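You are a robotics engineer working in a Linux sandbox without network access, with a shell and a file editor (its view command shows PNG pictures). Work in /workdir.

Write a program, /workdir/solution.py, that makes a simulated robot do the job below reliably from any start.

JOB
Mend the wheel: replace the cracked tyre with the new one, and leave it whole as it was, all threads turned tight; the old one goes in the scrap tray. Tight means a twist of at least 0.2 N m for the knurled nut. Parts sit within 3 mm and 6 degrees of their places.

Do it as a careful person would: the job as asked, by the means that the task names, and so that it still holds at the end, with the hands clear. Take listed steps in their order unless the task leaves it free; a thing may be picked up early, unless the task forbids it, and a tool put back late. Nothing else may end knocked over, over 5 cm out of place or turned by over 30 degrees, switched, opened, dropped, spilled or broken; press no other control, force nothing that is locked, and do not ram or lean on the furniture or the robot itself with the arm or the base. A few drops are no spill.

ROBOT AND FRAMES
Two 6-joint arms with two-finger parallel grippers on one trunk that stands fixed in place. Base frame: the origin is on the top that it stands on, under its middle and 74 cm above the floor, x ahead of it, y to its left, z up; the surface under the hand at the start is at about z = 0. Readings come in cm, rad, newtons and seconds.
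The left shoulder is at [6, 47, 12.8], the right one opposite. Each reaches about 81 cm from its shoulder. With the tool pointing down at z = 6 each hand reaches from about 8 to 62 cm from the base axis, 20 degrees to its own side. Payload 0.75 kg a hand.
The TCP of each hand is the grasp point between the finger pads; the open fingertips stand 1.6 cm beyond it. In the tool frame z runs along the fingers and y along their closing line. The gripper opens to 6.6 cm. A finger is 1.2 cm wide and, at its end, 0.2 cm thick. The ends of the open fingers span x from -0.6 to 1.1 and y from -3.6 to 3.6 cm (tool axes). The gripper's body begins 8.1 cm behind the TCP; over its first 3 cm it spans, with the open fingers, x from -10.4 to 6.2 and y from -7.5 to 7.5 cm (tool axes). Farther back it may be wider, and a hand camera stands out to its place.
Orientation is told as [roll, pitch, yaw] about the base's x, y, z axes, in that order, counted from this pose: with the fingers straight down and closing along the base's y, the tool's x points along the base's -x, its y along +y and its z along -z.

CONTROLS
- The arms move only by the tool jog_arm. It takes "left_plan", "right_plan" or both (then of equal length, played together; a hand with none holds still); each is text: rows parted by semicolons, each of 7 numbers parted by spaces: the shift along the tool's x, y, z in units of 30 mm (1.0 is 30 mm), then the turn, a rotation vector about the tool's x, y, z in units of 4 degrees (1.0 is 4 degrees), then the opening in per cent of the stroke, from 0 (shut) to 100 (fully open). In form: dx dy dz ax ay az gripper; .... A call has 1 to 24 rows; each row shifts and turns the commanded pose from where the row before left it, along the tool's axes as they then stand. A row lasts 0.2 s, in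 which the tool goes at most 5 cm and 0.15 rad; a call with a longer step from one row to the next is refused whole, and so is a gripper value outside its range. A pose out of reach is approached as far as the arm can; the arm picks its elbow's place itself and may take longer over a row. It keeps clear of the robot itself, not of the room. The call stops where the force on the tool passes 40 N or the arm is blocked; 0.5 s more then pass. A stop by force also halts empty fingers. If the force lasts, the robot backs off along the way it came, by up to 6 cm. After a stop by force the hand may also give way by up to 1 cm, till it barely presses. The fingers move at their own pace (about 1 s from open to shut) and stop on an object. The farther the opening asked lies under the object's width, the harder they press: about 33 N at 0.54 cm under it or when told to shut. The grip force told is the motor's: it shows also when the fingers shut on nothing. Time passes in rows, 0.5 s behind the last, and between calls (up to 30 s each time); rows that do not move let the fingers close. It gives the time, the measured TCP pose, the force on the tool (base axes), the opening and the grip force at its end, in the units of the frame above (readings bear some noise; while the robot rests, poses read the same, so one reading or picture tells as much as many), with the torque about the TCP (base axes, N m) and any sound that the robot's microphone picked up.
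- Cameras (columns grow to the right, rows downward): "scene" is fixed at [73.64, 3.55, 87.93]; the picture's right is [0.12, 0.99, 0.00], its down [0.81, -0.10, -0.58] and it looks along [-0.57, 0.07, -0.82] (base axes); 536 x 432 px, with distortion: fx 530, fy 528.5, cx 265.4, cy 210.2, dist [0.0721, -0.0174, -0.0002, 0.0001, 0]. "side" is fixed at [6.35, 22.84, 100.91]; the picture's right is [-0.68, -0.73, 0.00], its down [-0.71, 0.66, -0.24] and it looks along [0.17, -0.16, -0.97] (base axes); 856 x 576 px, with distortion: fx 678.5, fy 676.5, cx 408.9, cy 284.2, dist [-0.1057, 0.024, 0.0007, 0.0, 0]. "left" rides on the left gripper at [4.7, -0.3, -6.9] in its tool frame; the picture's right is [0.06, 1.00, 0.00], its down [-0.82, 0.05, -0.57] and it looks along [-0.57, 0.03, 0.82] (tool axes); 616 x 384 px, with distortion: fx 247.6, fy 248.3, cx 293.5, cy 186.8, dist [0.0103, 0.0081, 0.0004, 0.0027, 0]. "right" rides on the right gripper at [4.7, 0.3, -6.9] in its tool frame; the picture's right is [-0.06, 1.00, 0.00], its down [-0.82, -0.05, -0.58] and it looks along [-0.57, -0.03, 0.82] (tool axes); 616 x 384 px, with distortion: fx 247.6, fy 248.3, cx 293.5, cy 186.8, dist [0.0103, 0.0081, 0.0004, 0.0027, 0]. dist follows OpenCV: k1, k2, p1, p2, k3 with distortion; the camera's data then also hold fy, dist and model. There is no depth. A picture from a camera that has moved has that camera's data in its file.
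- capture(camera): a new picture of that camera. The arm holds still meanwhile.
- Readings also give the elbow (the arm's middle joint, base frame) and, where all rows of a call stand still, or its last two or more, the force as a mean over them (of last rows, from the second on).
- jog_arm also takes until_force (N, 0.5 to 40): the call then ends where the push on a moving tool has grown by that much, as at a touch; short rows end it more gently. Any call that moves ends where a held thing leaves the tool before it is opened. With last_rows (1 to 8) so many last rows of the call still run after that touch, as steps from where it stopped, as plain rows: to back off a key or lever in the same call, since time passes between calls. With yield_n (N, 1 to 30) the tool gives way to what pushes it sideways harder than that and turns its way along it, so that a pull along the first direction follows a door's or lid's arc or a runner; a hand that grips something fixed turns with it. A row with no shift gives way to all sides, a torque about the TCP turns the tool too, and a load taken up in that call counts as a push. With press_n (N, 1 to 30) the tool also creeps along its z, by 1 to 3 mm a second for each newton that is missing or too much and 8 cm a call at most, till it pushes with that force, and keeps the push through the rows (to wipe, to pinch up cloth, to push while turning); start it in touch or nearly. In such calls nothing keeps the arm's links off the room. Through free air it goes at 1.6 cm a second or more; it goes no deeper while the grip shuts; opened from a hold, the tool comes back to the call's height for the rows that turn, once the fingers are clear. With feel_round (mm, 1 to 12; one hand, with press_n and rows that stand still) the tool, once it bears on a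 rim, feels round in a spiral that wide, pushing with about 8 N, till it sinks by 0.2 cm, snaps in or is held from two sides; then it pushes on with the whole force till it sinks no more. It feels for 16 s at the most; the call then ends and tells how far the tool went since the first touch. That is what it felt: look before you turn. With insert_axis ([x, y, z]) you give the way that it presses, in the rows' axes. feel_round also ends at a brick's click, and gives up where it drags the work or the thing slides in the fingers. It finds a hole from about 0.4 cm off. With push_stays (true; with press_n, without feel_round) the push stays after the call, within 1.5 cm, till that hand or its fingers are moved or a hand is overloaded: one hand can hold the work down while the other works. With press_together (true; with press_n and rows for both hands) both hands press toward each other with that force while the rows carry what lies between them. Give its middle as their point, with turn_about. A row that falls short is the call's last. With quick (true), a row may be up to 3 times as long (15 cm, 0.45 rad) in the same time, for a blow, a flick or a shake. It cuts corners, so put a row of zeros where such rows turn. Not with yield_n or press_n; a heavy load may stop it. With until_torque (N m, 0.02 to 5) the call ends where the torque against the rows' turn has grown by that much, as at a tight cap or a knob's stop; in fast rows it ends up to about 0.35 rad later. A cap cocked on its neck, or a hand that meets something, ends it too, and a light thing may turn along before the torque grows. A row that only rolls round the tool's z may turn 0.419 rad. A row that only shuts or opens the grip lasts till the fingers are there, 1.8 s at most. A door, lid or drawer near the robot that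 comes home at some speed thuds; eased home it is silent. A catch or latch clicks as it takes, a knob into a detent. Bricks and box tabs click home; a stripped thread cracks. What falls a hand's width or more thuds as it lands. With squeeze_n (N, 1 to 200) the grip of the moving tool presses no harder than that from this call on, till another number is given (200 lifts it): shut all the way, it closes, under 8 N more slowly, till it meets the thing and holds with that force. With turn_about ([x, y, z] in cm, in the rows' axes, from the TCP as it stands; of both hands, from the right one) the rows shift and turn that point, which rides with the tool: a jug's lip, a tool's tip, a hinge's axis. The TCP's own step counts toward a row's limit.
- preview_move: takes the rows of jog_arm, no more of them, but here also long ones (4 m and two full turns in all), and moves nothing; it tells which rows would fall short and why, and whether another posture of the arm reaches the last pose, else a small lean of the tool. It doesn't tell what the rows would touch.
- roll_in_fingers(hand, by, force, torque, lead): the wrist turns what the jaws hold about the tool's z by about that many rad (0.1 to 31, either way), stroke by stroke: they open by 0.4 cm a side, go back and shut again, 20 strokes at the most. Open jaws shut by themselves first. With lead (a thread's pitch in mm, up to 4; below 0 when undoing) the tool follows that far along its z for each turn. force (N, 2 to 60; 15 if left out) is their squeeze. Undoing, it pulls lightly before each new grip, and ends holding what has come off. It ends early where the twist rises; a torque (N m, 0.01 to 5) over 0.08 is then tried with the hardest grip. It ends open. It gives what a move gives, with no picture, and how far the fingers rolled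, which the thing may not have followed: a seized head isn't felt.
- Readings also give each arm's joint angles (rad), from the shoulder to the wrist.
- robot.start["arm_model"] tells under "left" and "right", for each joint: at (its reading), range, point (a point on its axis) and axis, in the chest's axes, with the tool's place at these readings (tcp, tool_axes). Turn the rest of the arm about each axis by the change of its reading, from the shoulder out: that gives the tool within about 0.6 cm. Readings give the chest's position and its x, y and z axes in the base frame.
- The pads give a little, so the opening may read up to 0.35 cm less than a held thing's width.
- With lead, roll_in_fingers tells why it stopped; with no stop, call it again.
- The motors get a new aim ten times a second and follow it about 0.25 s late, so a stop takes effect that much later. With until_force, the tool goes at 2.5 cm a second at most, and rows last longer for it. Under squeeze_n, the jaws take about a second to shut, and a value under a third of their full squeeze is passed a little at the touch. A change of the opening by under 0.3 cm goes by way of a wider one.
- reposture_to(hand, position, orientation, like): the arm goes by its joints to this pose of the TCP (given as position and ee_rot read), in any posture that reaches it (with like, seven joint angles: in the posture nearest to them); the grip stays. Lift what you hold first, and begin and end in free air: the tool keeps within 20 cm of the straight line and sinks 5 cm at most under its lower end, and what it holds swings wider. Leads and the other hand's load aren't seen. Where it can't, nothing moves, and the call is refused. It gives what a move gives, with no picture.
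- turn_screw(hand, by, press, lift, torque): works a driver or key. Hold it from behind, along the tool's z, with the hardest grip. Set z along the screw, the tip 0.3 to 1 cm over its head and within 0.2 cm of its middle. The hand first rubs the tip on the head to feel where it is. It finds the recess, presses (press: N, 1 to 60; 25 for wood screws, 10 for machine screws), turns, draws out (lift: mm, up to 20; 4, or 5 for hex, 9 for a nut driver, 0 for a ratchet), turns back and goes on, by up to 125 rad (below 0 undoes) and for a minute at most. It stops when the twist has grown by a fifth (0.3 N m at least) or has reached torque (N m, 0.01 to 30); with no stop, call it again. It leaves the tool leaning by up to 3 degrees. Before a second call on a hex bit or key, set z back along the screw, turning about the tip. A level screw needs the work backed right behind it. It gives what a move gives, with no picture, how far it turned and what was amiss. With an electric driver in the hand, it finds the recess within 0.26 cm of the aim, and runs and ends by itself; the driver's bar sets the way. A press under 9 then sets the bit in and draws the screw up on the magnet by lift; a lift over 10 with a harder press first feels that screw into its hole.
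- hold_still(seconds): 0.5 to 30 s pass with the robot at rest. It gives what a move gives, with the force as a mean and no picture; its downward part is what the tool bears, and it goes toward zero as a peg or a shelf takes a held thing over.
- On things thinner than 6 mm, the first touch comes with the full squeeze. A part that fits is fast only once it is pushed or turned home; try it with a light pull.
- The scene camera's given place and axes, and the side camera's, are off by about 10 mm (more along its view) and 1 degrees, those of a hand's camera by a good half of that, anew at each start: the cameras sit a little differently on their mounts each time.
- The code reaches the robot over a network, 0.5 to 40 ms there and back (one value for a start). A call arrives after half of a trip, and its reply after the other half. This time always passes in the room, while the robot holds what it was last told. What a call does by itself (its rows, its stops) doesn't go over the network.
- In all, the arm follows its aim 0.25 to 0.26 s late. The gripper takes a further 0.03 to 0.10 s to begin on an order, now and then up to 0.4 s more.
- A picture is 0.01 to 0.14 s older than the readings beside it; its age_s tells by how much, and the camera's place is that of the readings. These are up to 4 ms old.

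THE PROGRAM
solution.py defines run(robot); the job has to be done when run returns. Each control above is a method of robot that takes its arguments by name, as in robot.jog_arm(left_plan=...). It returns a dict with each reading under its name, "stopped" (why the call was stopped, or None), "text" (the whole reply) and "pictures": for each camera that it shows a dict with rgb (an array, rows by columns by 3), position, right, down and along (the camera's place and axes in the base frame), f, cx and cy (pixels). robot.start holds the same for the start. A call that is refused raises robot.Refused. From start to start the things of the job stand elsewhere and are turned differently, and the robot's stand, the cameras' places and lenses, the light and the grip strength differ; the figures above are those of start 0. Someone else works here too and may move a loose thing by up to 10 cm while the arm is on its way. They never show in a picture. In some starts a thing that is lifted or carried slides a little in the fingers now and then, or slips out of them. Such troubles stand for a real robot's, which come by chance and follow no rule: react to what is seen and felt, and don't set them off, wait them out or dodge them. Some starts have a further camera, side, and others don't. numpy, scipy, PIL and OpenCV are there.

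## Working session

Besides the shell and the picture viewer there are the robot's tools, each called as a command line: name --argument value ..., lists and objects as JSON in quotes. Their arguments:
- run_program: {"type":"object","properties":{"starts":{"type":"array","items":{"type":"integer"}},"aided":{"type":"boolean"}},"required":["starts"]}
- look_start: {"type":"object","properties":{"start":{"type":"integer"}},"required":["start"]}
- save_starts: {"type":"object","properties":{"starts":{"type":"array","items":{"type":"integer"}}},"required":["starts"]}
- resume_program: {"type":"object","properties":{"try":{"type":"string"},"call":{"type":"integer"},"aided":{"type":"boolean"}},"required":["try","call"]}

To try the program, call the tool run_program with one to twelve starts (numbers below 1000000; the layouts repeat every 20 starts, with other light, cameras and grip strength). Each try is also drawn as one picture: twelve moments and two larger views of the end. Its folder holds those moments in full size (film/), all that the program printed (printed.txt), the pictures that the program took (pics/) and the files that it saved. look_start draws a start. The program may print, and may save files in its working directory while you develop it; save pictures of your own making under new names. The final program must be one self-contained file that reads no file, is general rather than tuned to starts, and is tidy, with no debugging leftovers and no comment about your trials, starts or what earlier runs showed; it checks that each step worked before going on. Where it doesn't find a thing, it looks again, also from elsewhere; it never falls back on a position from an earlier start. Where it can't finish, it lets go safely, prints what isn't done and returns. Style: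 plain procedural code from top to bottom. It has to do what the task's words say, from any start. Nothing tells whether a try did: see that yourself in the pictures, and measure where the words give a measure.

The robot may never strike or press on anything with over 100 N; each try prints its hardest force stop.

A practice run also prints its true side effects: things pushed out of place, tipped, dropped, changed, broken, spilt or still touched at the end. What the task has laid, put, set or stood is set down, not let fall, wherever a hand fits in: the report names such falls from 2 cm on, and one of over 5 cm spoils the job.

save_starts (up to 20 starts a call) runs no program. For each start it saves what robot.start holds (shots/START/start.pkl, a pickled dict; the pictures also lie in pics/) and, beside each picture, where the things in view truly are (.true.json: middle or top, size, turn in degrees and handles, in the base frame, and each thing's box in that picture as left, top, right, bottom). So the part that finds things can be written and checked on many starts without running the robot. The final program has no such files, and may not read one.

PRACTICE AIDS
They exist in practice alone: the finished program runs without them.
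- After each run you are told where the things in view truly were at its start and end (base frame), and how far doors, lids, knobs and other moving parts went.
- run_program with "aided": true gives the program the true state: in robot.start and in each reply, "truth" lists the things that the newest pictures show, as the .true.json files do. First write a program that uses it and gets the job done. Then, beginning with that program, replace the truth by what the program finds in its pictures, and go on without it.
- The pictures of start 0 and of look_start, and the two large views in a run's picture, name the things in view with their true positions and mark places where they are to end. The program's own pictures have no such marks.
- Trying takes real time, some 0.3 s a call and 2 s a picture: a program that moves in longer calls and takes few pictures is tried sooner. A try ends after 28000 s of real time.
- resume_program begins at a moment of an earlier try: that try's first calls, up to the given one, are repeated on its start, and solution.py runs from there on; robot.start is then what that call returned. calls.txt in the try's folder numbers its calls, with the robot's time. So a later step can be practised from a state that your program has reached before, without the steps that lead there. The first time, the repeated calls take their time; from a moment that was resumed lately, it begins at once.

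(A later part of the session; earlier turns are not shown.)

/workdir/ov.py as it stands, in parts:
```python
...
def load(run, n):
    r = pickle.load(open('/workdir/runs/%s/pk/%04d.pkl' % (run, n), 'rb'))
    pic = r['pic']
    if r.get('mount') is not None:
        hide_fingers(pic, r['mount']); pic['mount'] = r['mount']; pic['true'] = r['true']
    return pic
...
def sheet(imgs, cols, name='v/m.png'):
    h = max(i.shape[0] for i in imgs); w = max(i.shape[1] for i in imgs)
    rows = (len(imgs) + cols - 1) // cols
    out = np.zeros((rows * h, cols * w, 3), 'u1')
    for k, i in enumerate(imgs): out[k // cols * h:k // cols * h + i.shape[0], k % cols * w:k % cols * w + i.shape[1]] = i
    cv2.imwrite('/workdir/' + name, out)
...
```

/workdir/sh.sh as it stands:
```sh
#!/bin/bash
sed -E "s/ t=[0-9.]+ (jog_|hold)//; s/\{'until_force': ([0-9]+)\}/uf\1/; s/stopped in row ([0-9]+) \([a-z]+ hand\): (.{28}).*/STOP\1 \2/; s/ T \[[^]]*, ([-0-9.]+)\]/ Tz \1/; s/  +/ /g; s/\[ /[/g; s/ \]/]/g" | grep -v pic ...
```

```bash
cd /workdir && sed -n 353,450p runs/033_start2/dbg.txt | ./sh.sh 230
```

```text
===== fit the plate
 grip right [39.06 -42.93 2.34] yaw 13 lean 0 18.9
#277 r [17.66 0.04 16.] yaw 88.2 lean [1. 0.7] F [0.7 2.8 -2.2] Tz 0.03 gap 3.79 0.0 
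#278 r [38.91 -42.83 15.03] yaw 13.5 lean [-1.5 1.8] F [-4. 0.5 -2.2] Tz -0.02 gap 3.98 0.0 
 cand 0 0.90 [39.06 -42.93 0.] 166 0.94 [39.08 -42.86 0.01] tilt 0.5
 cand 0 0.37 [40.56 -40.93 0.] 119 0.66 [39.08 -42.86 0.01] tilt 0.5
 found plate 166 0.94 [39.08 -42.86 0.01] tilt 0.5
 grip right [39.1 -42.86 2.31] yaw 14 lean 0 18.9
#280 r [38.9 -42.85 16.17] yaw 13.3 lean [-1.3 2.] F [0.7 0.2 -2.8] Tz -0.04 gap 3.98 0.1 
#281 r [39.09 -42.9 16.08] yaw 13.9 lean [-0.5 -0.1] F [0.9 0.2 2.5] Tz 0.0 gap 3.98 0.0 
#282 r [39.2 -42.89 6.34] yaw 13.7 lean [-0.2 -0.4] F [0.6 -0.4 1.7] Tz -0.01 gap 3.98 0.1 
 see plate 0 0.00 [39.08 -42.86 0.01] tilt 0.5
 grip right [39.1 -42.86 2.31] yaw 14 lean 0 18.9
#284 r [39.15 -42.81 15.95] yaw 13.9 lean [-0.6 -0.2] F [0.9 0.8 -3.3] Tz 0.04 gap 3.98 0.0 
#285 r [39.16 -42.86 15.97] yaw 13.9 lean [-0. -0.1] F [4.7 1.1 0.7] Tz 0.0 gap 3.98 0.0 
 cand 0 0.66 [30.33 -41.61 0.] 49 0.79 [30.37 -41.78 0.01] tilt 0.0
 cand 0 0.30 [34.58 -42.61 0.] 4 0.00 [34.01 -42.67 -0.06] tilt 20.7
 found plate 49 0.79 [30.37 -41.78 0.01] tilt 0.0
 grip right [30.36 -41.78 2.31] yaw 60 lean 0 16.4
#287 r [30.23 -41.8 16.12] yaw 60.1 lean [0.7 -0.] F [3.3 1.5 1.7] Tz 0.0 gap 3.98 0.0 
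#288 r [30.31 -41.79 6.34] yaw 60.0 lean [0. 0.2] F [-0.5 0.6 2.] Tz 0.04 gap 3.98 0.1 
 see plate 82 0.80 [30.38 -41.76 0.02] tilt 0.2
#290 r [30.45 -41.66 2.3] yaw 60.1 lean [-0.2 -0.5] F [0.7 -0.1 3.3] Tz -0.04 gap 3.98 0.1 uf10 
 see plate 69 0.83 [30.38 -41.78 -0.] tilt 0.2
#292 r [30.32 -41.67 2.18] yaw 59.9 lean [-0.2 -0.3] F [3.3 1.5 -1.1] Tz 0.03 gap 3.98 0.0 
#293 r [30.34 -41.89 2.33] yaw 60.0 lean [0.1 0.2] F [3.3 1.4 -0.7] Tz 0.0 gap 3.98 0.1 
#294 r [30.41 -41.78 2.21] yaw 59.9 lean [-0. -0.2] F [-2.4 -0.9 -0.8] Tz 0.0 gap 3.98 0.1 
#295 r [30.42 -41.76 2.2] yaw 59.9 lean [0. -0.4] F [-2.1 -1.2 -0.1] Tz 0.0 gap 1.91 32.9 {'squeeze_n': 200} 
 held plate 55 0.79 [0.02 -0.03 -0. -0.04 -0.07 -0.] tilt 0.1
#297 r [30.16 -41.7 15.76] yaw 60.0 lean [-0.4 -0.3] F [0.6 0.8 -4.1] Tz -0.01 gap 1.91 32.5 
#298 r [24.36 -0.81 15.3] yaw 59.2 lean [1.1 -1.6] F [-2.3 -7.8 -3.8] Tz 0.02 gap 1.91 32.5 
#299 r [24.07 -0.68 13.95] yaw 58.8 lean [-0.3 -0.9] F [2.7 6.7 -0.6] Tz -0.01 gap 1.91 32.3 
 held plate 49 0.70 [-0. 0. 0. 0.06 0.08 -0.] tilt 0.1
STATE plate_over after call 300
#301 r [24.14 -0.77 13.17] yaw 58.7 lean [-0.2 -0.2] F [3.1 8.8 -1.9] Tz 0.02 gap 1.91 33.3 
#302 r [24.1 -0.7 13.54] yaw 58.7 lean [-0.2 0.6] F [0.6 4.6 -4.2] Tz 0.01 gap 1.91 32.7 
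#303 r [24.12 -0.73 13.58] yaw 58.7 lean [-0.1 0.6] F [-0.1 -4.1 -4.6] Tz 0.02 gap 1.91 33.0 
#304 r [24.25 -0.77 13.76] yaw 58.7 lean [0.1 0.1] F [-1.3 -7.3 -3.5] Tz 0.01 gap 1.91 33.0 
#305 r [24.13 -0.8 13.42] yaw 58.9 lean [-0.1 -0.1] F [-0.3 0.5 0.7] Tz -0.05 gap 1.91 33.5 
#306 r [24.08 -0.76 13.34] yaw 59.0 lean [-0. -0.2] F [0.1 -1.2 0.4] Tz -0.02 gap 1.91 33.1 
#307 r [24.06 -0.72 13.01] yaw 59.0 lean [-0.1 -0.1] F [-0.6 0. -0.8] Tz -0.02 gap 1.91 33.3 
#308 r [24.08 -0.74 12.83] yaw 59.0 lean [-0.1 -0.1] F [0.4 1.4 5.1] Tz 0.01 gap 1.91 33.3 
#309 r [24.08 -0.7 12.81] yaw 58.9 lean [0. 0.1] F [0. 1.3 11.5] Tz 0.0 gap 1.91 33.3 
#310 r [24.03 -0.66 12.82] yaw 59.1 lean [0.1 0.2] F [1.3 0.5 -3.7] Tz -0.01 gap 1.91 33.1 
 OVER 1.81 plate 0
 held plate 50 0.71 [0.01 0. -0. -0.01 0.56 -0.] tilt 0.5
#312 r [24.05 -0.67 14.17] yaw 59.1 lean [-0. 0.] F [1.1 0.9 -4.2] Tz 0.05 gap 1.91 32.6 
#313 r [23.99 -0.76 13.27] yaw 59.1 lean [0. 0.1] F [2.8 8.8 -0.8] Tz -0.02 gap 1.91 32.7 
#314 r [24.06 -0.71 13.35] yaw 58.6 lean [0.3 0.5] F [2.7 8.2 -1.1] Tz 0.0 gap 1.91 32.9 
#315 r [23.99 -0.86 13.44] yaw 58.8 lean [0.3 0.5] F [2.9 8.7 -2.1] Tz -0.06 gap 1.91 32.9 
#316 r [23.98 -0.9 13.47] yaw 58.8 lean [0.3 0.5] F [-1.2 -4.7 -3.4] Tz -0.03 gap 1.91 33.1 
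#317 r [24.09 -0.7 13.66] yaw 59.0 lean [0.4 0.7] F [-2.2 -6.6 -3.3] Tz -0.01 gap 1.91 32.8 
#318 r [24.04 -0.82 13.16] yaw 59.0 lean [-0.2 0.3] F [-2.2 -4.9 -1.8] Tz -0.01 gap 1.91 33.0 
#319 r [24.12 -0.65 12.93] yaw 58.9 lean [0. 0.7] F [0.4 1.3 -0.6] Tz -0.03 gap 1.91 32.5 
#320 r [24.12 -0.65 12.83] yaw 59.0 lean [0. 0.7] F [0.9 0.1 2.] Tz -0.04 gap 1.91 33.1 
#321 r [24.12 -0.65 12.81] yaw 59.0 lean [0.2 0.9] F [-1. 1.5 10.4] Tz -0.02 gap 1.91 32.8 
#322 r [24.15 -0.62 12.92] yaw 59.0 lean [0.2 1.] F [-0.9 -0.5 -4.] Tz 0.0 gap 1.91 33.0 
 OVER 1.81 plate 1
 held plate 49 0.70 [0.02 -0.01 -0. 0.19 0.67 -0.] tilt 1.2
#324 r [24.17 -0.52 14.19] yaw 59.0 lean [0.2 1.] F [0.4 0.1 -4.3] Tz 0.0 gap 1.91 33.1 
#325 r [24.13 -0.78 13.18] yaw 59.0 lean [0.2 1.] F [2.3 8.7 -1.] Tz -0.01 gap 1.91 33.1 
#326 r [24.24 -0.84 13.36] yaw 58.6 lean [0.7 1.1] F [1.9 8.7 -1.4] Tz 0.01 gap 1.91 32.9 
#327 r [24.05 -0.75 13.45] yaw 58.6 lean [0.7 1.2] F [-1.5 -4.1 -3.6] Tz 0.01 gap 1.91 32.9 
#328 r [23.96 -0.71 13.21] yaw 59.0 lean [0.2 1.2] F [-1.7 -2.7 -2.] Tz -0.02 gap 1.91 33.4 
#329 r [24.03 -0.69 13.14] yaw 59.0 lean [0.2 1.2] F [1.1 0. 0.] Tz -0.03 gap 1.91 33.1 
#330 r [24.04 -0.69 12.82] yaw 59.0 lean [0.2 1.2] F [-0.6 1.8 4.1] Tz -0.02 gap 1.91 32.9 
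#331 r [24.04 -0.69 12.81] yaw 59.0 lean [0.1 1.5] F [1. 2.4 10.9] Tz -0.04 gap 1.91 33.4 
#332 r [23.96 -0.62 12.91] yaw 59.5 lean [-0. 1.6] F [1.4 3.5 -3.1] Tz 0.01 gap 1.91 33.4 
 OVER 1.81 plate 2
 held plate 48 0.70 [0.01 -0. -0. 0.26 0.51 -0.] tilt 1.8
#334 r [23.96 -0.66 14.49] yaw 59.5 lean [-0.2 1.5] F [0.5 0.6 -4.8] Tz -0.02 gap 1.91 32.9 
#335 r [24.14 -0.75 13.35] yaw 59.0 lean [0.5 1.6] F [2.3 7.5 -1.9] Tz -0.02 gap 1.91 33.1 
#336 r [24.13 -0.72 13.15] yaw 59.0 lean [0.4 1.8] F [2.1 8.8 -1.6] Tz 0.01 gap 1.91 33.6 
#337 r [24.15 -0.72 13.01] yaw 59.1 lean [0.5 1.9] F [1.8 7.2 -1.4] Tz 0.0 gap 1.91 33.0 
#338 r [24.15 -0.7 12.86] yaw 59.0 lean [0.6 2.] F [2.1 6.4 1.2] Tz -0.03 gap 1.91 33.2 
#339 r [24.15 -0.7 12.81] yaw 59.0 lean [0.7 2.4] F [1.6 6.5 2.7] Tz -0.01 gap 1.91 33.4 
#340 r [24.15 -0.7 12.81] yaw 59.0 lean [0.8 2.6] F [1.9 6.2 5.1] Tz -0.03 gap 1.91 32.9 
#341 r [24.17 -0.65 12.81] yaw 59.0 lean [0.9 2.8] F [1.2 2.8 6.8] Tz -0.06 gap 1.91 33.2 
#342 r [24.17 -0.65 12.81] yaw 59.0 lean [1. 3.2] F [0.9 2.4 9.4] Tz 0.0 gap 1.88 32.5 
#343 r [24.19 -0.61 12.86] yaw 59.3 lean [1.1 3.4] F [0.6 1.3 -5.3] Tz -0.01 gap 1.88 32.8 
 OVER 1.81 plate 3
 held plate 47 0.69 [0.03 -0. -0. 0.23 1.98 0.01] tilt 3.7
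#345 r [24.2 -0.53 14.34] yaw 59.4 lean [1. 3.2] F [0.4 1.2 -4.] Tz -0.02 gap 1.88 32.9 
#346 r [23.89 -0.93 13.43] yaw 59.1 lean [1.3 3.7] F [1.8 8.3 -1.9] Tz -0.01 gap 1.88 33.3 
#347 r [23.93 -0.79 13.52] yaw 58.8 lean [1.5 3.9] F [-2.4 -6.2 -2.7] Tz -0.03 gap 1.88 32.9 
#348 r [23.92 -0.8 13.5] yaw 58.6 lean [1.4 3.8] F [-1. -4.9 -3.2] Tz 0.03 gap 1.88 33.0 
#349 r [23.92 -0.84 13.34] yaw 58.6 lean [1.1 3.3] F [-3.1 -6.2 -3.3] Tz 0.03 gap 1.88 32.9 
```

```bash
cd /workdir && sed -n 213,250p runs/033_start2/dbg.txt | ./sh.sh 230; cat ov.py
```

```text
STATE step2 after call 168
===== take the plate off
#169 r [33.77 -30.77 16.02] yaw 29.5 lean [0.3 -0.1] F [1.1 0.2 -2.6] Tz -0.02 gap 4.44 0.1 
#170 r [24.29 -0.79 15.77] yaw 58.9 lean [0.8 -0.4] F [-2.2 -6.1 -1.3] Tz 0.01 gap 4.04 0.1 
#171 r [24.08 -0.71 14.1] yaw 58.9 lean [0.2 -0.2] F [-0.8 -0.2 2.] Tz -0.02 gap 4.04 0.0 
 wheel 80 1.00 [0.02 -0.01 0.02 -0.05 0.25 0.]
#173 r [24.06 -0.82 10.91] yaw 59.0 lean [-0.3 -0.7] F [-0.3 -1.6 9.5] Tz 0.02 gap 4.05 0.1 uf10 
#174 r [24.07 -0.78 10.9] yaw 59.1 lean [-0.3 0.1] F [2.1 6.5 1.1] Tz -0.02 gap 4.05 0.0 
#175 r [24.17 -0.75 10.93] yaw 58.6 lean [0.2 0.2] F [1. 2.7 -2.1] Tz 0.01 gap 4.04 0.1 
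#176 r [24.16 -0.82 11.1] yaw 58.8 lean [0. -0.] F [0.6 0.2 -3.] Tz 0.01 gap 4.04 0.1 
#177 r [24.01 -0.78 11.25] yaw 59.1 lean [0.1 -0.1] F [-0.4 -0.6 -2.9] Tz -0.02 gap 4.04 0.0 
#178 r [24. -0.77 11.3] yaw 59.4 lean [-0. 0.] F [-0.5 -0.7 -0.3] Tz 0.01 gap 1.9 32.7 {'squeeze_n': 200} 
 held plate 63 0.90 [0.03 0.05 0. -0.05 0.35 -0.01] tilt 0.3
#180 r [23.94 -0.74 14.06] yaw 59.8 lean [-0.2 -0.3] F [1.8 4.7 -3.3] Tz -0.01 gap 1.9 32.8 uf20 
 held plate 60 0.86 [0.02 0.01 0.01 0.13 -0.14 -0.08] tilt 0.2
#182 r [23.91 -0.82 15.95] yaw 59.9 lean [-0.2 -0.3] F [0.3 1.9 -3.8] Tz 0.01 gap 1.9 32.9 
#183 r [38.53 -42.77 15.33] yaw 15.1 lean [-1.2 2.5] F [-3.9 -0.4 -3.] Tz -0.01 gap 1.89 32.5 
#184 r [39.21 -43.04 6.76] yaw 15.0 lean [0.6 0.2] F [-0.2 0.6 0.6] Tz -0.01 gap 1.89 32.8 
 held plate 71 0.99 [0. -0.01 0.38 0.1 0.04 1.15] tilt 0.2
#186 r [39.09 -42.88 3.87] yaw 14.7 lean [0.6 0.] F [0.1 0.1 0.5] Tz -0.02 gap 1.89 32.6 
#187 r [38.97 -42.92 3.55] yaw 15.1 lean [0. -0.] F [0.5 -0.4 0.9] Tz -0.02 gap 1.89 33.1 
#188 r [38.96 -42.91 3.29] yaw 15.1 lean [0. -0.] F [-0.3 0.7 0.6] Tz -0.03 gap 1.89 33.2 
#189 r [39. -42.91 2.97] yaw 15.1 lean [0. -0.1] F [0.5 0.6 0.3] Tz -0.03 gap 1.89 33.3 
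#190 r [39.03 -42.92 2.85] yaw 15.2 lean [0. 0.2] F [-2.1 -0.2 12.5] Tz 0.0 gap 1.89 32.7 
#191 r [39.04 -42.92 2.86] yaw 15.2 lean [0. 0.2] F [-5.8 -1.3 3.7] Tz -0.02 gap 1.89 32.5 
#192 r [39.05 -42.91 2.8] yaw 15.4 lean [-0. 0.2] F [-2.7 -1.3 0.1] Tz -0.01 gap 3.98 0.1 
#193 r [39.06 -42.96 7.21] yaw 15.8 lean [-0.3 0.1] F [0.5 0.2 -3.5] Tz 0.0 gap 3.98 0.1 
 cand 0 0.88 [39.05 -42.91 0.] 108 0.97 [39.06 -42.93 0.04] tilt 0.0
 cand 0 0.43 [36.55 -43.41 0.] 81 0.57 [37.85 -43.15 -0.27] tilt 28.5
 found plate 108 0.97 [39.06 -42.93 0.04] tilt 0.0
STATE step3 after call 194
===== scrap the cracked tyre
#195 r [39. -43.01 15.93] yaw 15.5 lean [-0.4 0.2] F [0.8 0.5 -2.5] Tz -0.01 gap 3.98 0.1 
"""offline helpers: load the library and recorded pictures, draw overlays"""
import pickle, glob, os
src = ''.join(open(f).read() for f in sorted(glob.glob('/workdir/src/[a-y]_*.py')))
exec(src)
np.set_printoptions(precision=3, suppress=True, linewidth=200)
def DEBUG(*a): pass
def say(*a): print(*a)
def dg(v): return np.r_[v[:3], np.degrees(v[3:])]
def load(run, n):
    r = pickle.load(open('/workdir/runs/%s/pk/%04d.pkl' % (run, n), 'rb'))
    pic = r['pic']
    if r.get('mount') is not None:
        hide_fingers(pic, r['mount']); pic['mount'] = r['mount']; pic['true'] = r['true']
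    return pic
def draw(pic, cam, curves, centre=None, half=60, s=5):
    img = cv2.resize(pic['rgb'][..., ::-1], None, fx=s, fy=s, interpolation=cv2.INTER_CUBIC)
    for pts, col in curves:
        uv = (project(pic, apply(inv(cam), pts)) + .5) * s - .5
        for u, v in uv:
            if abs(u) < 1e4 and abs(v) < 1e4: cv2.circle(img, (int(round(u)), int(round(v))), 1, col, -1)
    if centre is not None:
        u, v = (project(pic, apply(inv(cam), np.array(centre, float)[None]))[0] * s).astype(int)
        P = 2000; img = cv2.copyMakeBorder(img, P, P, P, P, cv2.BORDER_CONSTANT)
        u, v = np.clip(u, -1000, 616 * s + 1000), np.clip(v, -1000, 384 * s + 1000)
        img = img[P + v - half * s:P + v + half * s, P + u - half * s:P + u + half * s]
    return img
def sheet(imgs, cols, name='v/m.png'):
    h = max(i.shape[0] for i in imgs); w = max(i.shape[1] for i in imgs)
    rows = (len(imgs) + cols - 1) // cols
    out = np.zeros((rows * h, cols * w, 3), 'u1')
    for k, i in enumerate(imgs): out[k // cols * h:k // cols * h + i.shape[0], k % cols * w:k % cols * w + i.shape[1]] = i
    cv2.imwrite('/workdir/' + name, out)
G, Y, C = (0, 255, 0), (0, 255, 255), (255, 255, 0)
def state(path):
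    class U(pickle.Unpickler):
        def find_class(self, m, n):
            return super().find_class(m, n)
        def persistent_load(self, k): return globals()[k]
    return SimpleNamespace(**U(open('/workdir/runs/' + path + '.pkl', 'rb')).load())
```

```bash
cd /workdir && cat > t12.py <<'EOF'
from ov import *
ims=[]
for n in (279,283,286,289,291,296,300,311):
    p=load('033_start2',n); ims.append(p['rgb'][...,::-1])
sheet(ims,3)
EOF
python3 t12.py
```

```text
(no output)
```

View /workdir/v/m.png

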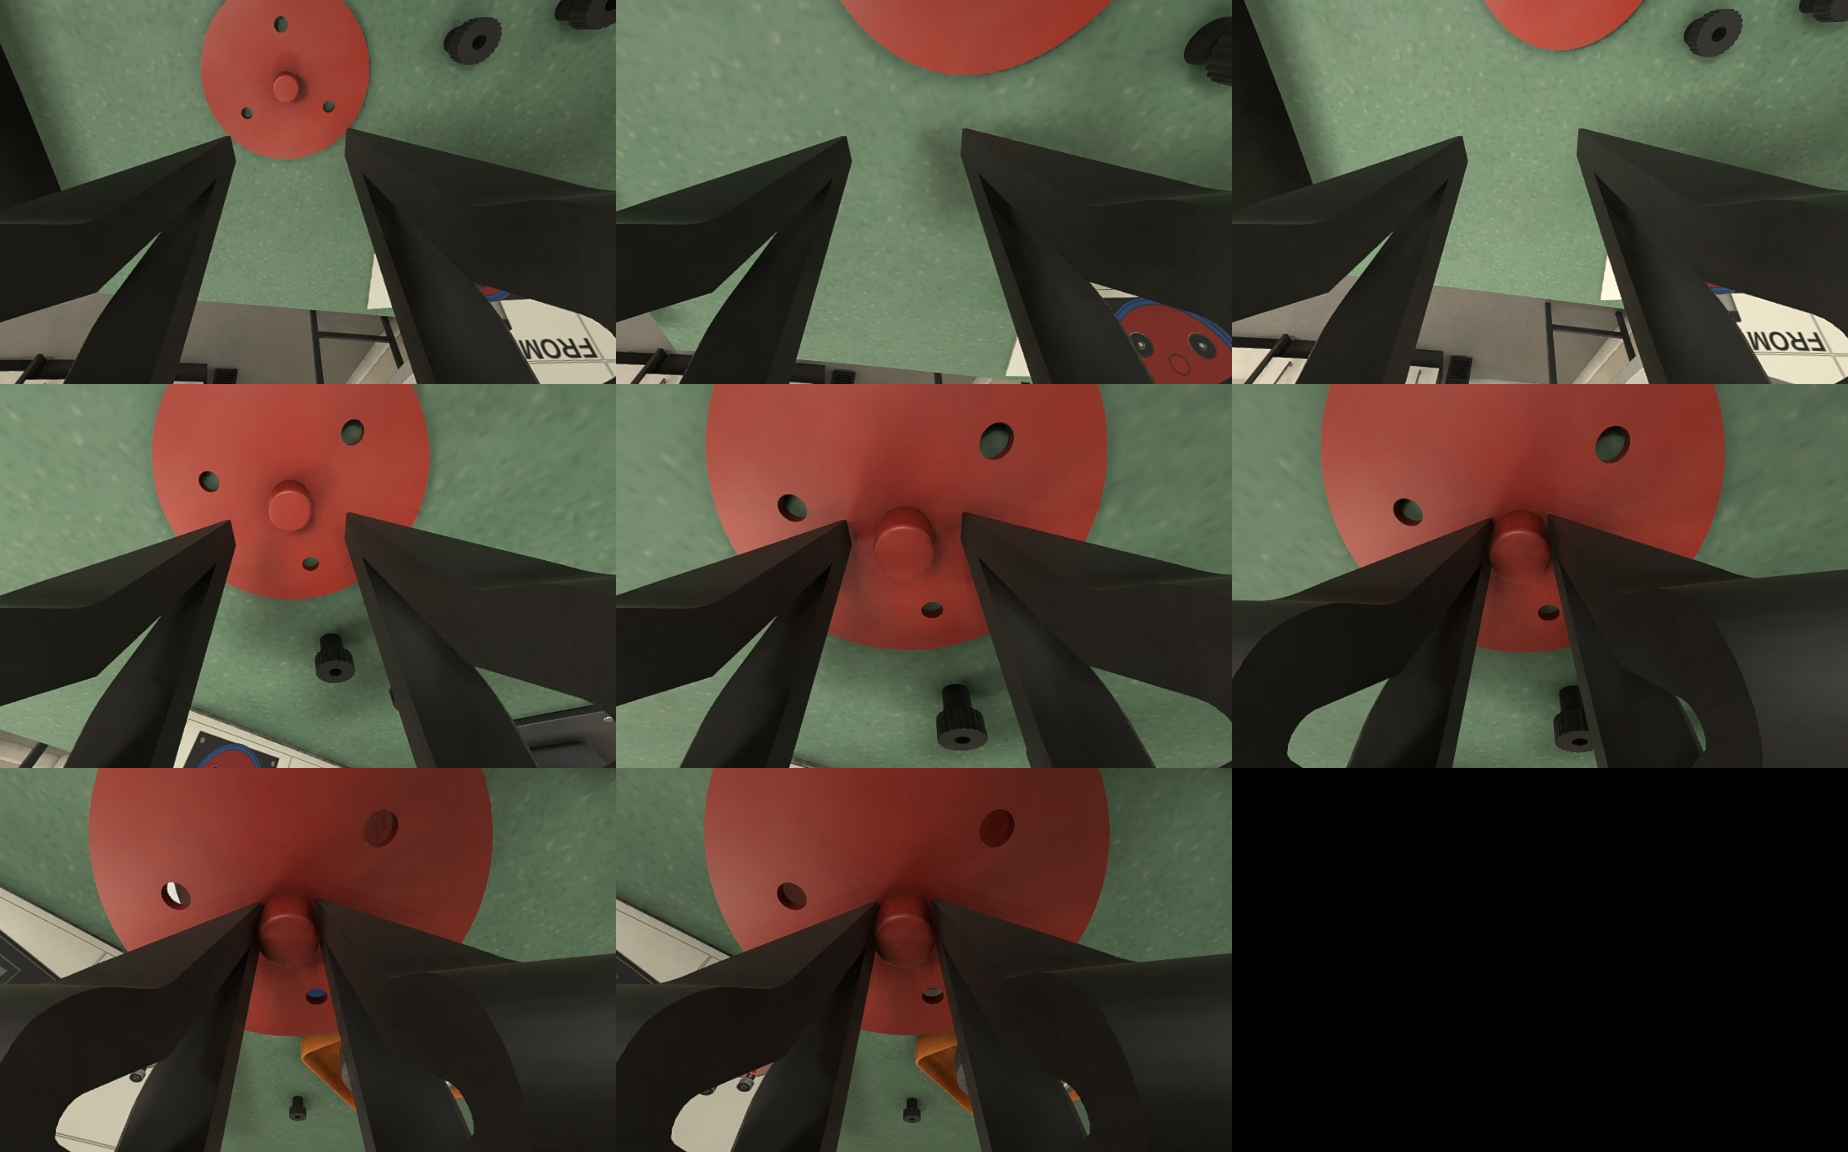

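```bash
cd /workdir && awk '/STATE nut_over1/,/ASTRAY/' runs/033_start20/dbg.txt | ./sh.sh 150 | head -120
```

```text
STATE nut_over1 after call 384
#385 l [31.82 9.27 15.66] yaw -57.4 lean [0.5 0.6] F [-3.8 5.8 -1.8] Tz 0.0 gap 2.57 33.1 
 wheel 78 0.82 [0.04 0.07 -0.03 -0.11 -0.21 -0.48]
 stud 26 0.84 [0.01 0.16 0.]
#387 l [31.46 9.81 13.71] yaw -57.4 lean [0.4 0.5] F [4. -7. 0.4] Tz 0.02 gap 2.57 32.4 
#388 l [31.48 9.83 13.64] yaw -57.3 lean [0.4 0.4] F [2.9 -6.3 0.] Tz -0.03 gap 2.57 33.1 
#389 l [31.54 10.01 13.53] yaw -57.4 lean [0.4 0.2] F [3.5 -7.1 1.1] Tz 0.0 gap 2.57 33.4 
#390 l [31.52 10.02 13.72] yaw -57.3 lean [0.3 0.4] F [-3.5 4.6 -1.5] Tz 0.0 gap 2.57 33.5 
#391 l [31.52 10. 13.74] yaw -57.4 lean [0.2 0.2] F [-1.6 3.8 -0.8] Tz -0.02 gap 2.57 32.7 
#392 l [31.49 9.91 13.62] yaw -57.4 lean [0.2 0.2] F [0. 0.9 1.3] Tz -0.04 gap 2.57 33.1 
#393 l [31.53 9.83 13.42] yaw -57.4 lean [0.2 0.] F [0.4 -0.1 2.7] Tz 0.03 gap 2.57 32.6 
#394 l [31.5 9.86 13.12] yaw -57.4 lean [0.2 0.] F [0.2 -0.5 4.] Tz 0.01 gap 2.57 32.7 
#395 l [31.57 9.77 13.08] yaw -57.4 lean [0.4 -0.3] F [1.1 -1.1 11.] Tz 0.04 gap 2.57 33.9 
#396 l [31.59 9.68 13.1] yaw -57.4 lean [0.6 -0.5] F [1.7 -2. -2.] Tz -0.02 gap 2.57 32.8 
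 OVER 0.63 nut 0
 held nut 61 0.86 [0.12 0. -0. -0.04 3.56 0.02] tilt 3.4
#398 l [31.48 9.66 14.52] yaw -57.3 lean [0.4 -0.3] F [0.4 -0.2 -3.2] Tz -0.05 gap 2.57 33.3 
#399 l [31.78 9.22 15.76] yaw -57.4 lean [2. -2.7] F [0.3 -1.2 -2.5] Tz 0.01 gap 2.57 32.6 
 wheel 60 0.92 [-0.01 0.02 -0.01 -0.04 0.01 -0.07]
 stud 26 0.84 [0.01 0.16 0.]
#401 l [31.46 9.8 13.87] yaw -57.5 lean [2.3 -3.] F [3.9 -6.6 0.3] Tz 0.0 gap 2.57 32.6 
#402 l [31.4 9.94 13.56] yaw -57.5 lean [2.3 -3.] F [3. -6.1 -0.3] Tz 0.01 gap 2.57 32.9 
#403 l [31.44 10.03 13.76] yaw -57.6 lean [2.3 -2.7] F [-4.1 5.4 -1.7] Tz 0.02 gap 2.57 32.6 
#404 l [31.42 10.04 13.49] yaw -57.6 lean [2.1 -2.3] F [-1.4 1.5 0.1] Tz 0.0 gap 2.57 32.8 
#405 l [31.5 9.92 13.45] yaw -57.6 lean [2.3 -2.7] F [0.1 0. 2.2] Tz 0.01 gap 2.57 33.4 
#406 l [31.49 9.95 13.13] yaw -57.6 lean [2.3 -2.7] F [0.9 -0.3 1.2] Tz 0.02 gap 2.57 32.5 
#407 l [31.5 9.93 13.05] yaw -57.6 lean [2.3 -2.7] F [-1.3 -0.5 7.4] Tz 0.02 gap 2.57 33.0 
#408 l [31.49 9.96 13.06] yaw -57.6 lean [2.3 -2.7] F [-0.2 -1. -3.] Tz 0.02 gap 2.57 33.0 
 OVER 0.59 nut 1
 held nut 61 0.81 [0.12 -0.02 0.01 0.46 4.17 0.] tilt 7.6
#410 l [31.51 10. 14.65] yaw -57.6 lean [2.2 -2.5] F [0.3 -0.3 -2.5] Tz 0.01 gap 2.57 32.9 
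#411 l [31.86 9.3 15.74] yaw -57.6 lean [4.8 -5.8] F [3.8 -4.7 0.9] Tz -0.03 gap 2.57 33.0 
 wheel 56 0.97 [-0.01 0. 0.02 -0.07 -0.02 0.]
 stud 28 0.90 [0.02 0.17 0.]
#413 l [31.4 9.91 13.69] yaw -57.8 lean [4.8 -5.9] F [3.2 -6.5 1.] Tz 0.02 gap 2.57 32.6 
#414 l [31.43 10.1 13.74] yaw -57.4 lean [5. -6.3] F [3.7 -6.2 0.2] Tz -0.02 gap 2.57 33.1 
#415 l [31.43 10.1 13.72] yaw -57.3 lean [5. -6.2] F [-2.2 4.1 -1.3] Tz -0.04 gap 2.57 33.5 
#416 l [31.43 10.09 13.47] yaw -57.3 lean [4.9 -6.1] F [-0.7 0.8 0.3] Tz 0.0 gap 2.57 33.2 
#417 l [31.53 9.98 13.33] yaw -57.2 lean [5. -6.3] F [-0.5 0.1 2.1] Tz 0.0 gap 2.57 32.8 
#418 l [31.52 9.94 13.11] yaw -57.2 lean [5. -6.3] F [0.7 -1.5 8.4] Tz -0.01 gap 2.57 33.1 
#419 l [31.52 9.9 13.38] yaw -57.1 lean [5.2 -6.8] F [1.4 -2.8 -1.3] Tz -0.05 gap 2.57 33.5 
 OVER 0.64 nut 2
 held nut 65 0.84 [0.05 -0. -0.01 0.05 1.92 0.01] tilt 9.5
#421 l [31.54 9.98 14.99] yaw -56.9 lean [5.3 -6.8] F [0.7 -1.6 -2.4] Tz -0.04 gap 2.57 32.7 
#422 l [31.81 9.42 15.72] yaw -57.0 lean [5.8 -7.6] F [-3.6 3.6 -2.1] Tz 0.0 gap 2.57 33.3 
 wheel 56 1.00 [0.01 0.02 -0.01 -0.08 0. 0.]
 stud 28 0.90 [0.03 0.18 0.]
#424 l [31.52 9.94 13.68] yaw -58.1 lean [6. -7.5] F [3.3 -5. 0.4] Tz 0.01 gap 2.57 33.1 
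#425 l [31.41 9.99 13.73] yaw -57.9 lean [5.9 -7.6] F [3.5 -5.8 -0.3] Tz -0.02 gap 2.57 33.3 
#426 l [31.34 10.26 13.59] yaw -57.7 lean [5.7 -7.5] F [3.7 -6. 0.2] Tz 0.01 gap 2.57 32.8 
#427 l [31.44 10.3 13.62] yaw -57.5 lean [5.7 -7.5] F [-0.6 1.4 -0.7] Tz 0.02 gap 2.57 32.5 
#428 l [31.45 10.28 13.66] yaw -57.4 lean [5.8 -7.5] F [-3.5 4.1 -1.8] Tz -0.03 gap 2.57 32.9 
#429 l [31.49 10.15 13.55] yaw -57.4 lean [6. -7.2] F [-3. 3.8 -1.5] Tz 0.01 gap 2.57 33.1 
#430 l [31.5 10. 13.49] yaw -57.8 lean [5.8 -7.5] F [0.4 -0.3 2.2] Tz 0.03 gap 2.57 33.1 
#431 l [31.49 10.01 13.14] yaw -57.8 lean [5.8 -7.5] F [0.2 -1. 1.8] Tz -0.01 gap 2.57 32.8 
#432 l [31.54 9.94 13.08] yaw -57.8 lean [6. -7.8] F [1.4 -1. 8.8] Tz 0.04 gap 2.57 33.0 
#433 l [31.51 9.94 13.09] yaw -57.8 lean [5.9 -7.7] F [-0.4 1.2 -0.3] Tz 0.01 gap 2.57 33.4 
 OVER 0.61 nut 3
 held nut 70 0.89 [0.07 0.01 -0.02 -0.07 2.1 0.03] tilt 11.6
#435 l [31.49 10.02 14.43] yaw -57.7 lean [5.7 -7.3] F [0.9 0. -3.6] Tz 0.0 gap 2.57 32.9 
#436 l [31.78 9.3 15.71] yaw -57.7 lean [6.8 -9.4] F [0.4 -0.9 -3.6] Tz -0.05 gap 2.57 32.7 
 wheel 58 1.00 [-0.01 -0.03 -0. 0.03 -0.09 -0.]
 stud 28 0.90 [0.01 0.17 0.]
#438 l [31.24 9.98 13.83] yaw -57.8 lean [7. -9.7] F [3. -5.7 1.1] Tz 0.03 gap 2.57 33.3 
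#439 l [31.24 10.11 13.65] yaw -57.3 lean [6.8 -9.] F [-2.8 3.7 -1.] Tz -0.03 gap 2.57 32.7 
#440 l [31.3 9.96 13.62] yaw -57.7 lean [6.9 -9.4] F [-1.5 3.6 -0.8] Tz 0.0 gap 2.57 32.6 
#441 l [31.32 10.01 13.66] yaw -57.7 lean [6.9 -9.1] F [0.1 -1.1 -2.5] Tz 0.03 gap 2.57 33.0 
#442 l [31.39 10.08 13.67] yaw -57.5 lean [6.8 -9.2] F [1.9 -4.2 -0.5] Tz -0.03 gap 2.57 33.4 
#443 l [31.39 10.09 13.69] yaw -57.6 lean [6.8 -9.2] F [2.2 -3.6 -1.5] Tz 0.0 gap 2.57 33.1 
#444 l [31.43 9.99 13.54] yaw -57.5 lean [7. -9.6] F [3.5 -5.2 0.6] Tz -0.01 gap 2.57 33.3 
#445 l [31.38 9.9 13.37] yaw -57.5 lean [7. -9.7] F [0.9 -0.3 2.3] Tz 0.09 gap 2.57 32.8 
#446 l [31.39 9.87 13.09] yaw -57.5 lean [7. -9.7] F [0.1 -0.2 5.9] Tz -0.01 gap 2.57 32.8 
#447 l [31.45 9.8 13.06] yaw -57.5 lean [7.3 -9.9] F [0.5 -0.3 9.1] Tz 0.05 gap 2.57 33.3 
#448 l [31.46 9.79 13.1] yaw -57.5 lean [7.3 -10.] F [0.3 -0.1 -2.3] Tz -0.04 gap 2.57 33.3 
 OVER 0.61 nut 4
 held nut 69 0.86 [0.08 0.01 -0.03 -0.16 2.78 0.05] tilt 14.4
#450 l [31.46 9.81 14.69] yaw -57.4 lean [7.4 -10.1] F [1.5 0.3 -3.6] Tz 0.03 gap 2.57 32.8 
 NOTE askew nut 14.363245741273943
#451 l [31.5 9.78 16.] yaw -57.4 lean [7.4 -10.1] F [0.2 -0.2 -2.7] Tz -0.02 gap 2.57 32.9 
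#452 l [18.93 -2.91 15.89] yaw -30.7 lean [13.3 -6.2] F [-0.9 6.7 -3.4] Tz -0.02 gap 2.57 32.8 
#453 l [19. -3.07 6.67] yaw -29.9 lean [12.6 -6.7] F [-0.2 -1.5 0.6] Tz 0.0 gap 2.57 32.5 
 held nut 70 0.89 [-0. 0.01 -0.02 -0.24 -0.64 0.04] tilt 13.7
#455 l [18.98 -2.99 3.4] yaw -29.5 lean [12.1 -6.6] F [-0.6 -1.2 2.6] Tz 0.02 gap 2.57 33.2 
#456 l [18.93 -2.89 2.88] yaw -30.2 lean [12.1 -6.] F [-0.2 2.5 0.6] Tz -0.02 gap 2.57 32.8 
#457 l [18.92 -3.02 2.84] yaw -30.1 lean [12. -6.5] F [0.2 -1.7 3.3] Tz -0.01 gap 2.57 33.0 
#458 l [18.93 -3. 2.56] yaw -30.1 lean [12. -6.3] F [-0.9 -0.5 7.6] Tz 0.09 gap 2.57 33.3 
#459 l [18.95 -3.04 2.56] yaw -30.1 lean [12. -6.1] F [0.2 7.1 2.] Tz -0.03 gap 2.57 33.6 
#460 l [18.94 -3.07 2.57] yaw -30.1 lean [12. -6.1] F [0.3 -2. -0.3] Tz 0.0 gap 4.33 0.1 
#461 l [18.02 -2.53 6.57] yaw -30.2 lean [12. -5.8] F [-0.3 0.5 -2.2] Tz -0.04 gap 4.33 0.1 
 cand 0 0.83 [19.28 -3.3 0.] 94 0.89 [19.14 -3.15 0.05] tilt 0.4
 cand 0 0.47 [20.48 -3.42 0.] 20 0.00 [23.14 -3.74 1.32] tilt 90.0
 cand 0 0.31 [18.2 -2.7 0.] 27 0.00 [19.2 -3.18 2.68] tilt 179.8
 cand 0 0.29 [19.88 -2.22 0.] 19 0.00 [21.28 -4.11 0.8] tilt 72.2
 cand 0 0.29 [19.64 -4.5 0.] 20 0.00 [18.83 -3.57 1.31] tilt 90.0
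 cand 0 0.27 [23.84 -1.74 0.] 18 0.00 [25.53 0.01 1.32] tilt 89.9
 found nut 94 0.89 [19.14 -3.15 0.05] tilt 0.4
 ASTRAY nut [('new tyre', [31.5, 5.6, 7.3], -94.0, 0), ('clamp pla', [31.5, 5.4, 9.9], -90.0, 0), ('knurled n', [35.5, 5.5, 10.7], 7.0, 0), ('knurled 
STATE nut_over1 after call 482
#483 l [31.61 9.32 15.72] yaw -58.0 lean [0.1 -0.1] F [-2.2 5.4 -2.1] Tz -0.04 gap 2.56 32.6 
 wheel 77 0.90 [-0.01 0.03 -0. 0.12 -0.01 -0.25]
 stud 27 0.87 [0.04 0.18 0.]
#485 l [31.43 9.64 13.76] yaw -58.0 lean [0.3 0.2] F [4.1 -6.3 0.4] Tz 0.04 gap 2.56 33.1 
#486 l [31.61 10.08 13.78] yaw -57.5 lean [0.6 -0.4] F [3.4 -6.6 1.6] Tz 0.0 gap 2.56 33.3 
#487 l [31.62 10.05 13.77] yaw -57.5 lean [0.7 -0.4] F [1. 0.3 0.7] Tz -0.02 gap 2.56 33.1 
#488 l [31.46 10.13 13.76] yaw -57.7 lean [0.3 -0.] F [-1.1 3. -0.3] Tz 0.02 gap 2.56 33.1 
#489 l [31.41 10.09 13.91] yaw -57.8 lean [0.3 -0.] F [-3.3 4.8 -1.7] Tz 0.01 gap 2.56 32.8 
#490 l [31.4 10.06 13.78] yaw -57.8 lean [0.2 0.1] F [-3.2 4.5 -1.9] Tz 0.0 gap 2.56 33.0 
#491 l [31.54 9.85 13.64] yaw -57.8 lean [0.6 -0.6] F [0.7 -1.3 1.9] Tz -0.05 gap 2.56 32.7 
#492 l [31.51 9.87 13.35] yaw -57.8 lean [0.6 -0.6] F [1.9 -1. 1.7] Tz 0.02 gap 2.56 32.7 
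#493 l [31.54 9.85 13.23] yaw -57.9 lean [0.7 -0.7] F [0.6 -1.7 10.5] Tz 0.02 gap 2.56 32.8 
#494 l [31.56 9.8 13.26] yaw -58.1 lean [0.7 -0.7] F [1.1 0.1 -2.3] Tz 0.0 gap 2.56 33.4 
 OVER 0.64 nut 0
 held nut 54 0.77 [0.02 -0. -0.02 -0.04 0.05 0.] tilt 0.5
#496 l [31.6 9.75 14.64] yaw -58.2 lean [0.7 -0.7] F [1.3 -0.1 -3.9] Tz -0.04 gap 2.56 33.0 
#497 l [31.78 9.24 16.02] yaw -58.1 lean [0.5 -0.3] F [-3.7 4.8 -1.7] Tz -0.04 gap 2.56 33.3 
 wheel 77 0.92 [0.04 0. 0. 0.04 0.08 -0.27]
 stud 27 0.87 [0.05 0.18 0.]
#499 l [31.45 9.81 13.62] yaw -58.0 lean [0.5 -0.4] F [2.7 -3.4 -0.6] Tz -0.01 gap 2.56 33.3 
#500 l [31.47 10.01 13.66] yaw -57.8 lean [0.3 -0.1] F [3.9 -4.7 -0.9] Tz -0.02 gap 2.56 33.3 
#501 l [31.48 10.05 13.49] yaw -57.4 lean [0.4 -0.1] F [3.1 -6. 1.1] Tz 0.01 gap 2.56 32.9 
```

```bash
cd /workdir && grep -n -B14 -A14 SEARCH runs/033_start9/dbg.txt | cut -d- -f2- | ./sh.sh 200
```

```text
 held nut 60 0.94 [0. 0. -0.03 0.01 -0.33 -0.] tilt 1.1
#67 l [44.93 42.07 3.54] yaw 0.1 lean [1. 0.1] F [0.8 0.6 1.3] Tz 0.04 gap 2.55 31.3 
#68 l [45.08 41.97 3.15] yaw 0.0 lean [1.2 0.1] F [1.1 -0.8 2.1] Tz -0.03 gap 2.55 31.0 
#69 l [45.09 41.99 2.89] yaw 0.0 lean [1.3 0.2] F [0.2 -0.7 1.3] Tz -0.01 gap 2.55 31.0 
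#70 l [45.15 41.95 2.73] yaw -0.1 lean [1.3 0.2] F [-0.5 0.1 8.5] Tz -0.07 gap 2.56 31.8 
#71 l [45.19 41.93 2.72] yaw -0.4 lean [1.6 0.3] F [-1.9 0.7 10.4] Tz 0.03 gap 2.55 31.3 
#72 l [45.21 41.94 2.72] yaw -0.5 lean [1.7 0.7] F [1. 0.6 -0.3] Tz 0.0 gap 4.37 0.1 
#73 l [44.86 41.69 6.8] yaw -0.3 lean [1.3 0.4] F [0.1 -0.5 -4.1] Tz 0.0 gap 4.37 0.1 
 cand 0 0.81 [45.29 41.94 0.] 51 0.53 [45.35 41.94 0.02] tilt 0.1
 cand 0 0.40 [46.49 41.94 0.] 26 0.00 [46.39 40.46 1.3] tilt 89.9
 cand 0 0.28 [45.89 43.02 0.] 24 0.00 [46.99 41.16 1.35] tilt 89.8
 cand 0 0.27 [45.89 40.86 0.] 13 0.00 [44.34 40.97 1.3] tilt 90.0
 cand 0 0.27 [44.09 41.82 0.] 17 0.00 [45.86 42.81 0.74] tilt 72.2
23.2, 1.5], 142.0, 0), ('clamp pla', [26.5, 0.5, 9.9], -90.0, 0), ('knurled n', [45.8, 42.3, 1.4], 146.0, 0), ('knurled n', [24.5, 4.0, 10.7], -90.0, 0), ('knurled n', [24.5, -3.0, 10.7], -90.0, 0), (
#76 l [44.87 41.72 15.9] yaw -0.2 lean [1.3 0.6] F [0. 0.8 -2.5] Tz 0.0 gap 4.37 0.0 
#77 l [42.21 42.25 20.17] yaw -7.1 lean [0.3 -0.1] F [0.8 -0.2 -2.7] Tz -0.01 gap 6.57 0.0 
 cand 0 0.82 [45.29 41.7 0.] 88 0.98 [45.28 41.74 0.01] tilt 0.1
 cand 0 0.60 [49.13 22.02 0.] 15 0.00 [50.24 19.47 1.35] tilt 89.9
 cand 0 0.58 [49.37 23.22 0.] 21 0.00 [49.34 24.41 1.35] tilt 89.9
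 cand 0 0.55 [48.41 17.7 0.] 24 0.00 [47.96 15.18 1.28] tilt 90.0
 found nut 88 0.98 [45.28 41.74 0.01] tilt 0.1
STATE off1 after call 78
#79 l [23.32 3.96 15.23] yaw -66.9 lean [1. 1.3] F [-2.7 5.9 -0.9] Tz 0.01 gap 4.4 0.1 
#80 l [23.49 3.64 15.07] yaw -66.7 lean [0.2 0.2] F [0. -0.7 2.1] Tz -0.01 gap 4.4 0.0 
 wheel 152 0.91 [-0.03 -0.03 0.01 -0.11 -0.25 -0.13]
#82 l [23.55 3.66 14.88] yaw 135.8 lean [0.2 0.2] F [-2. 3.1 -0.2] Tz 0.0 gap 4.4 0.1 
```

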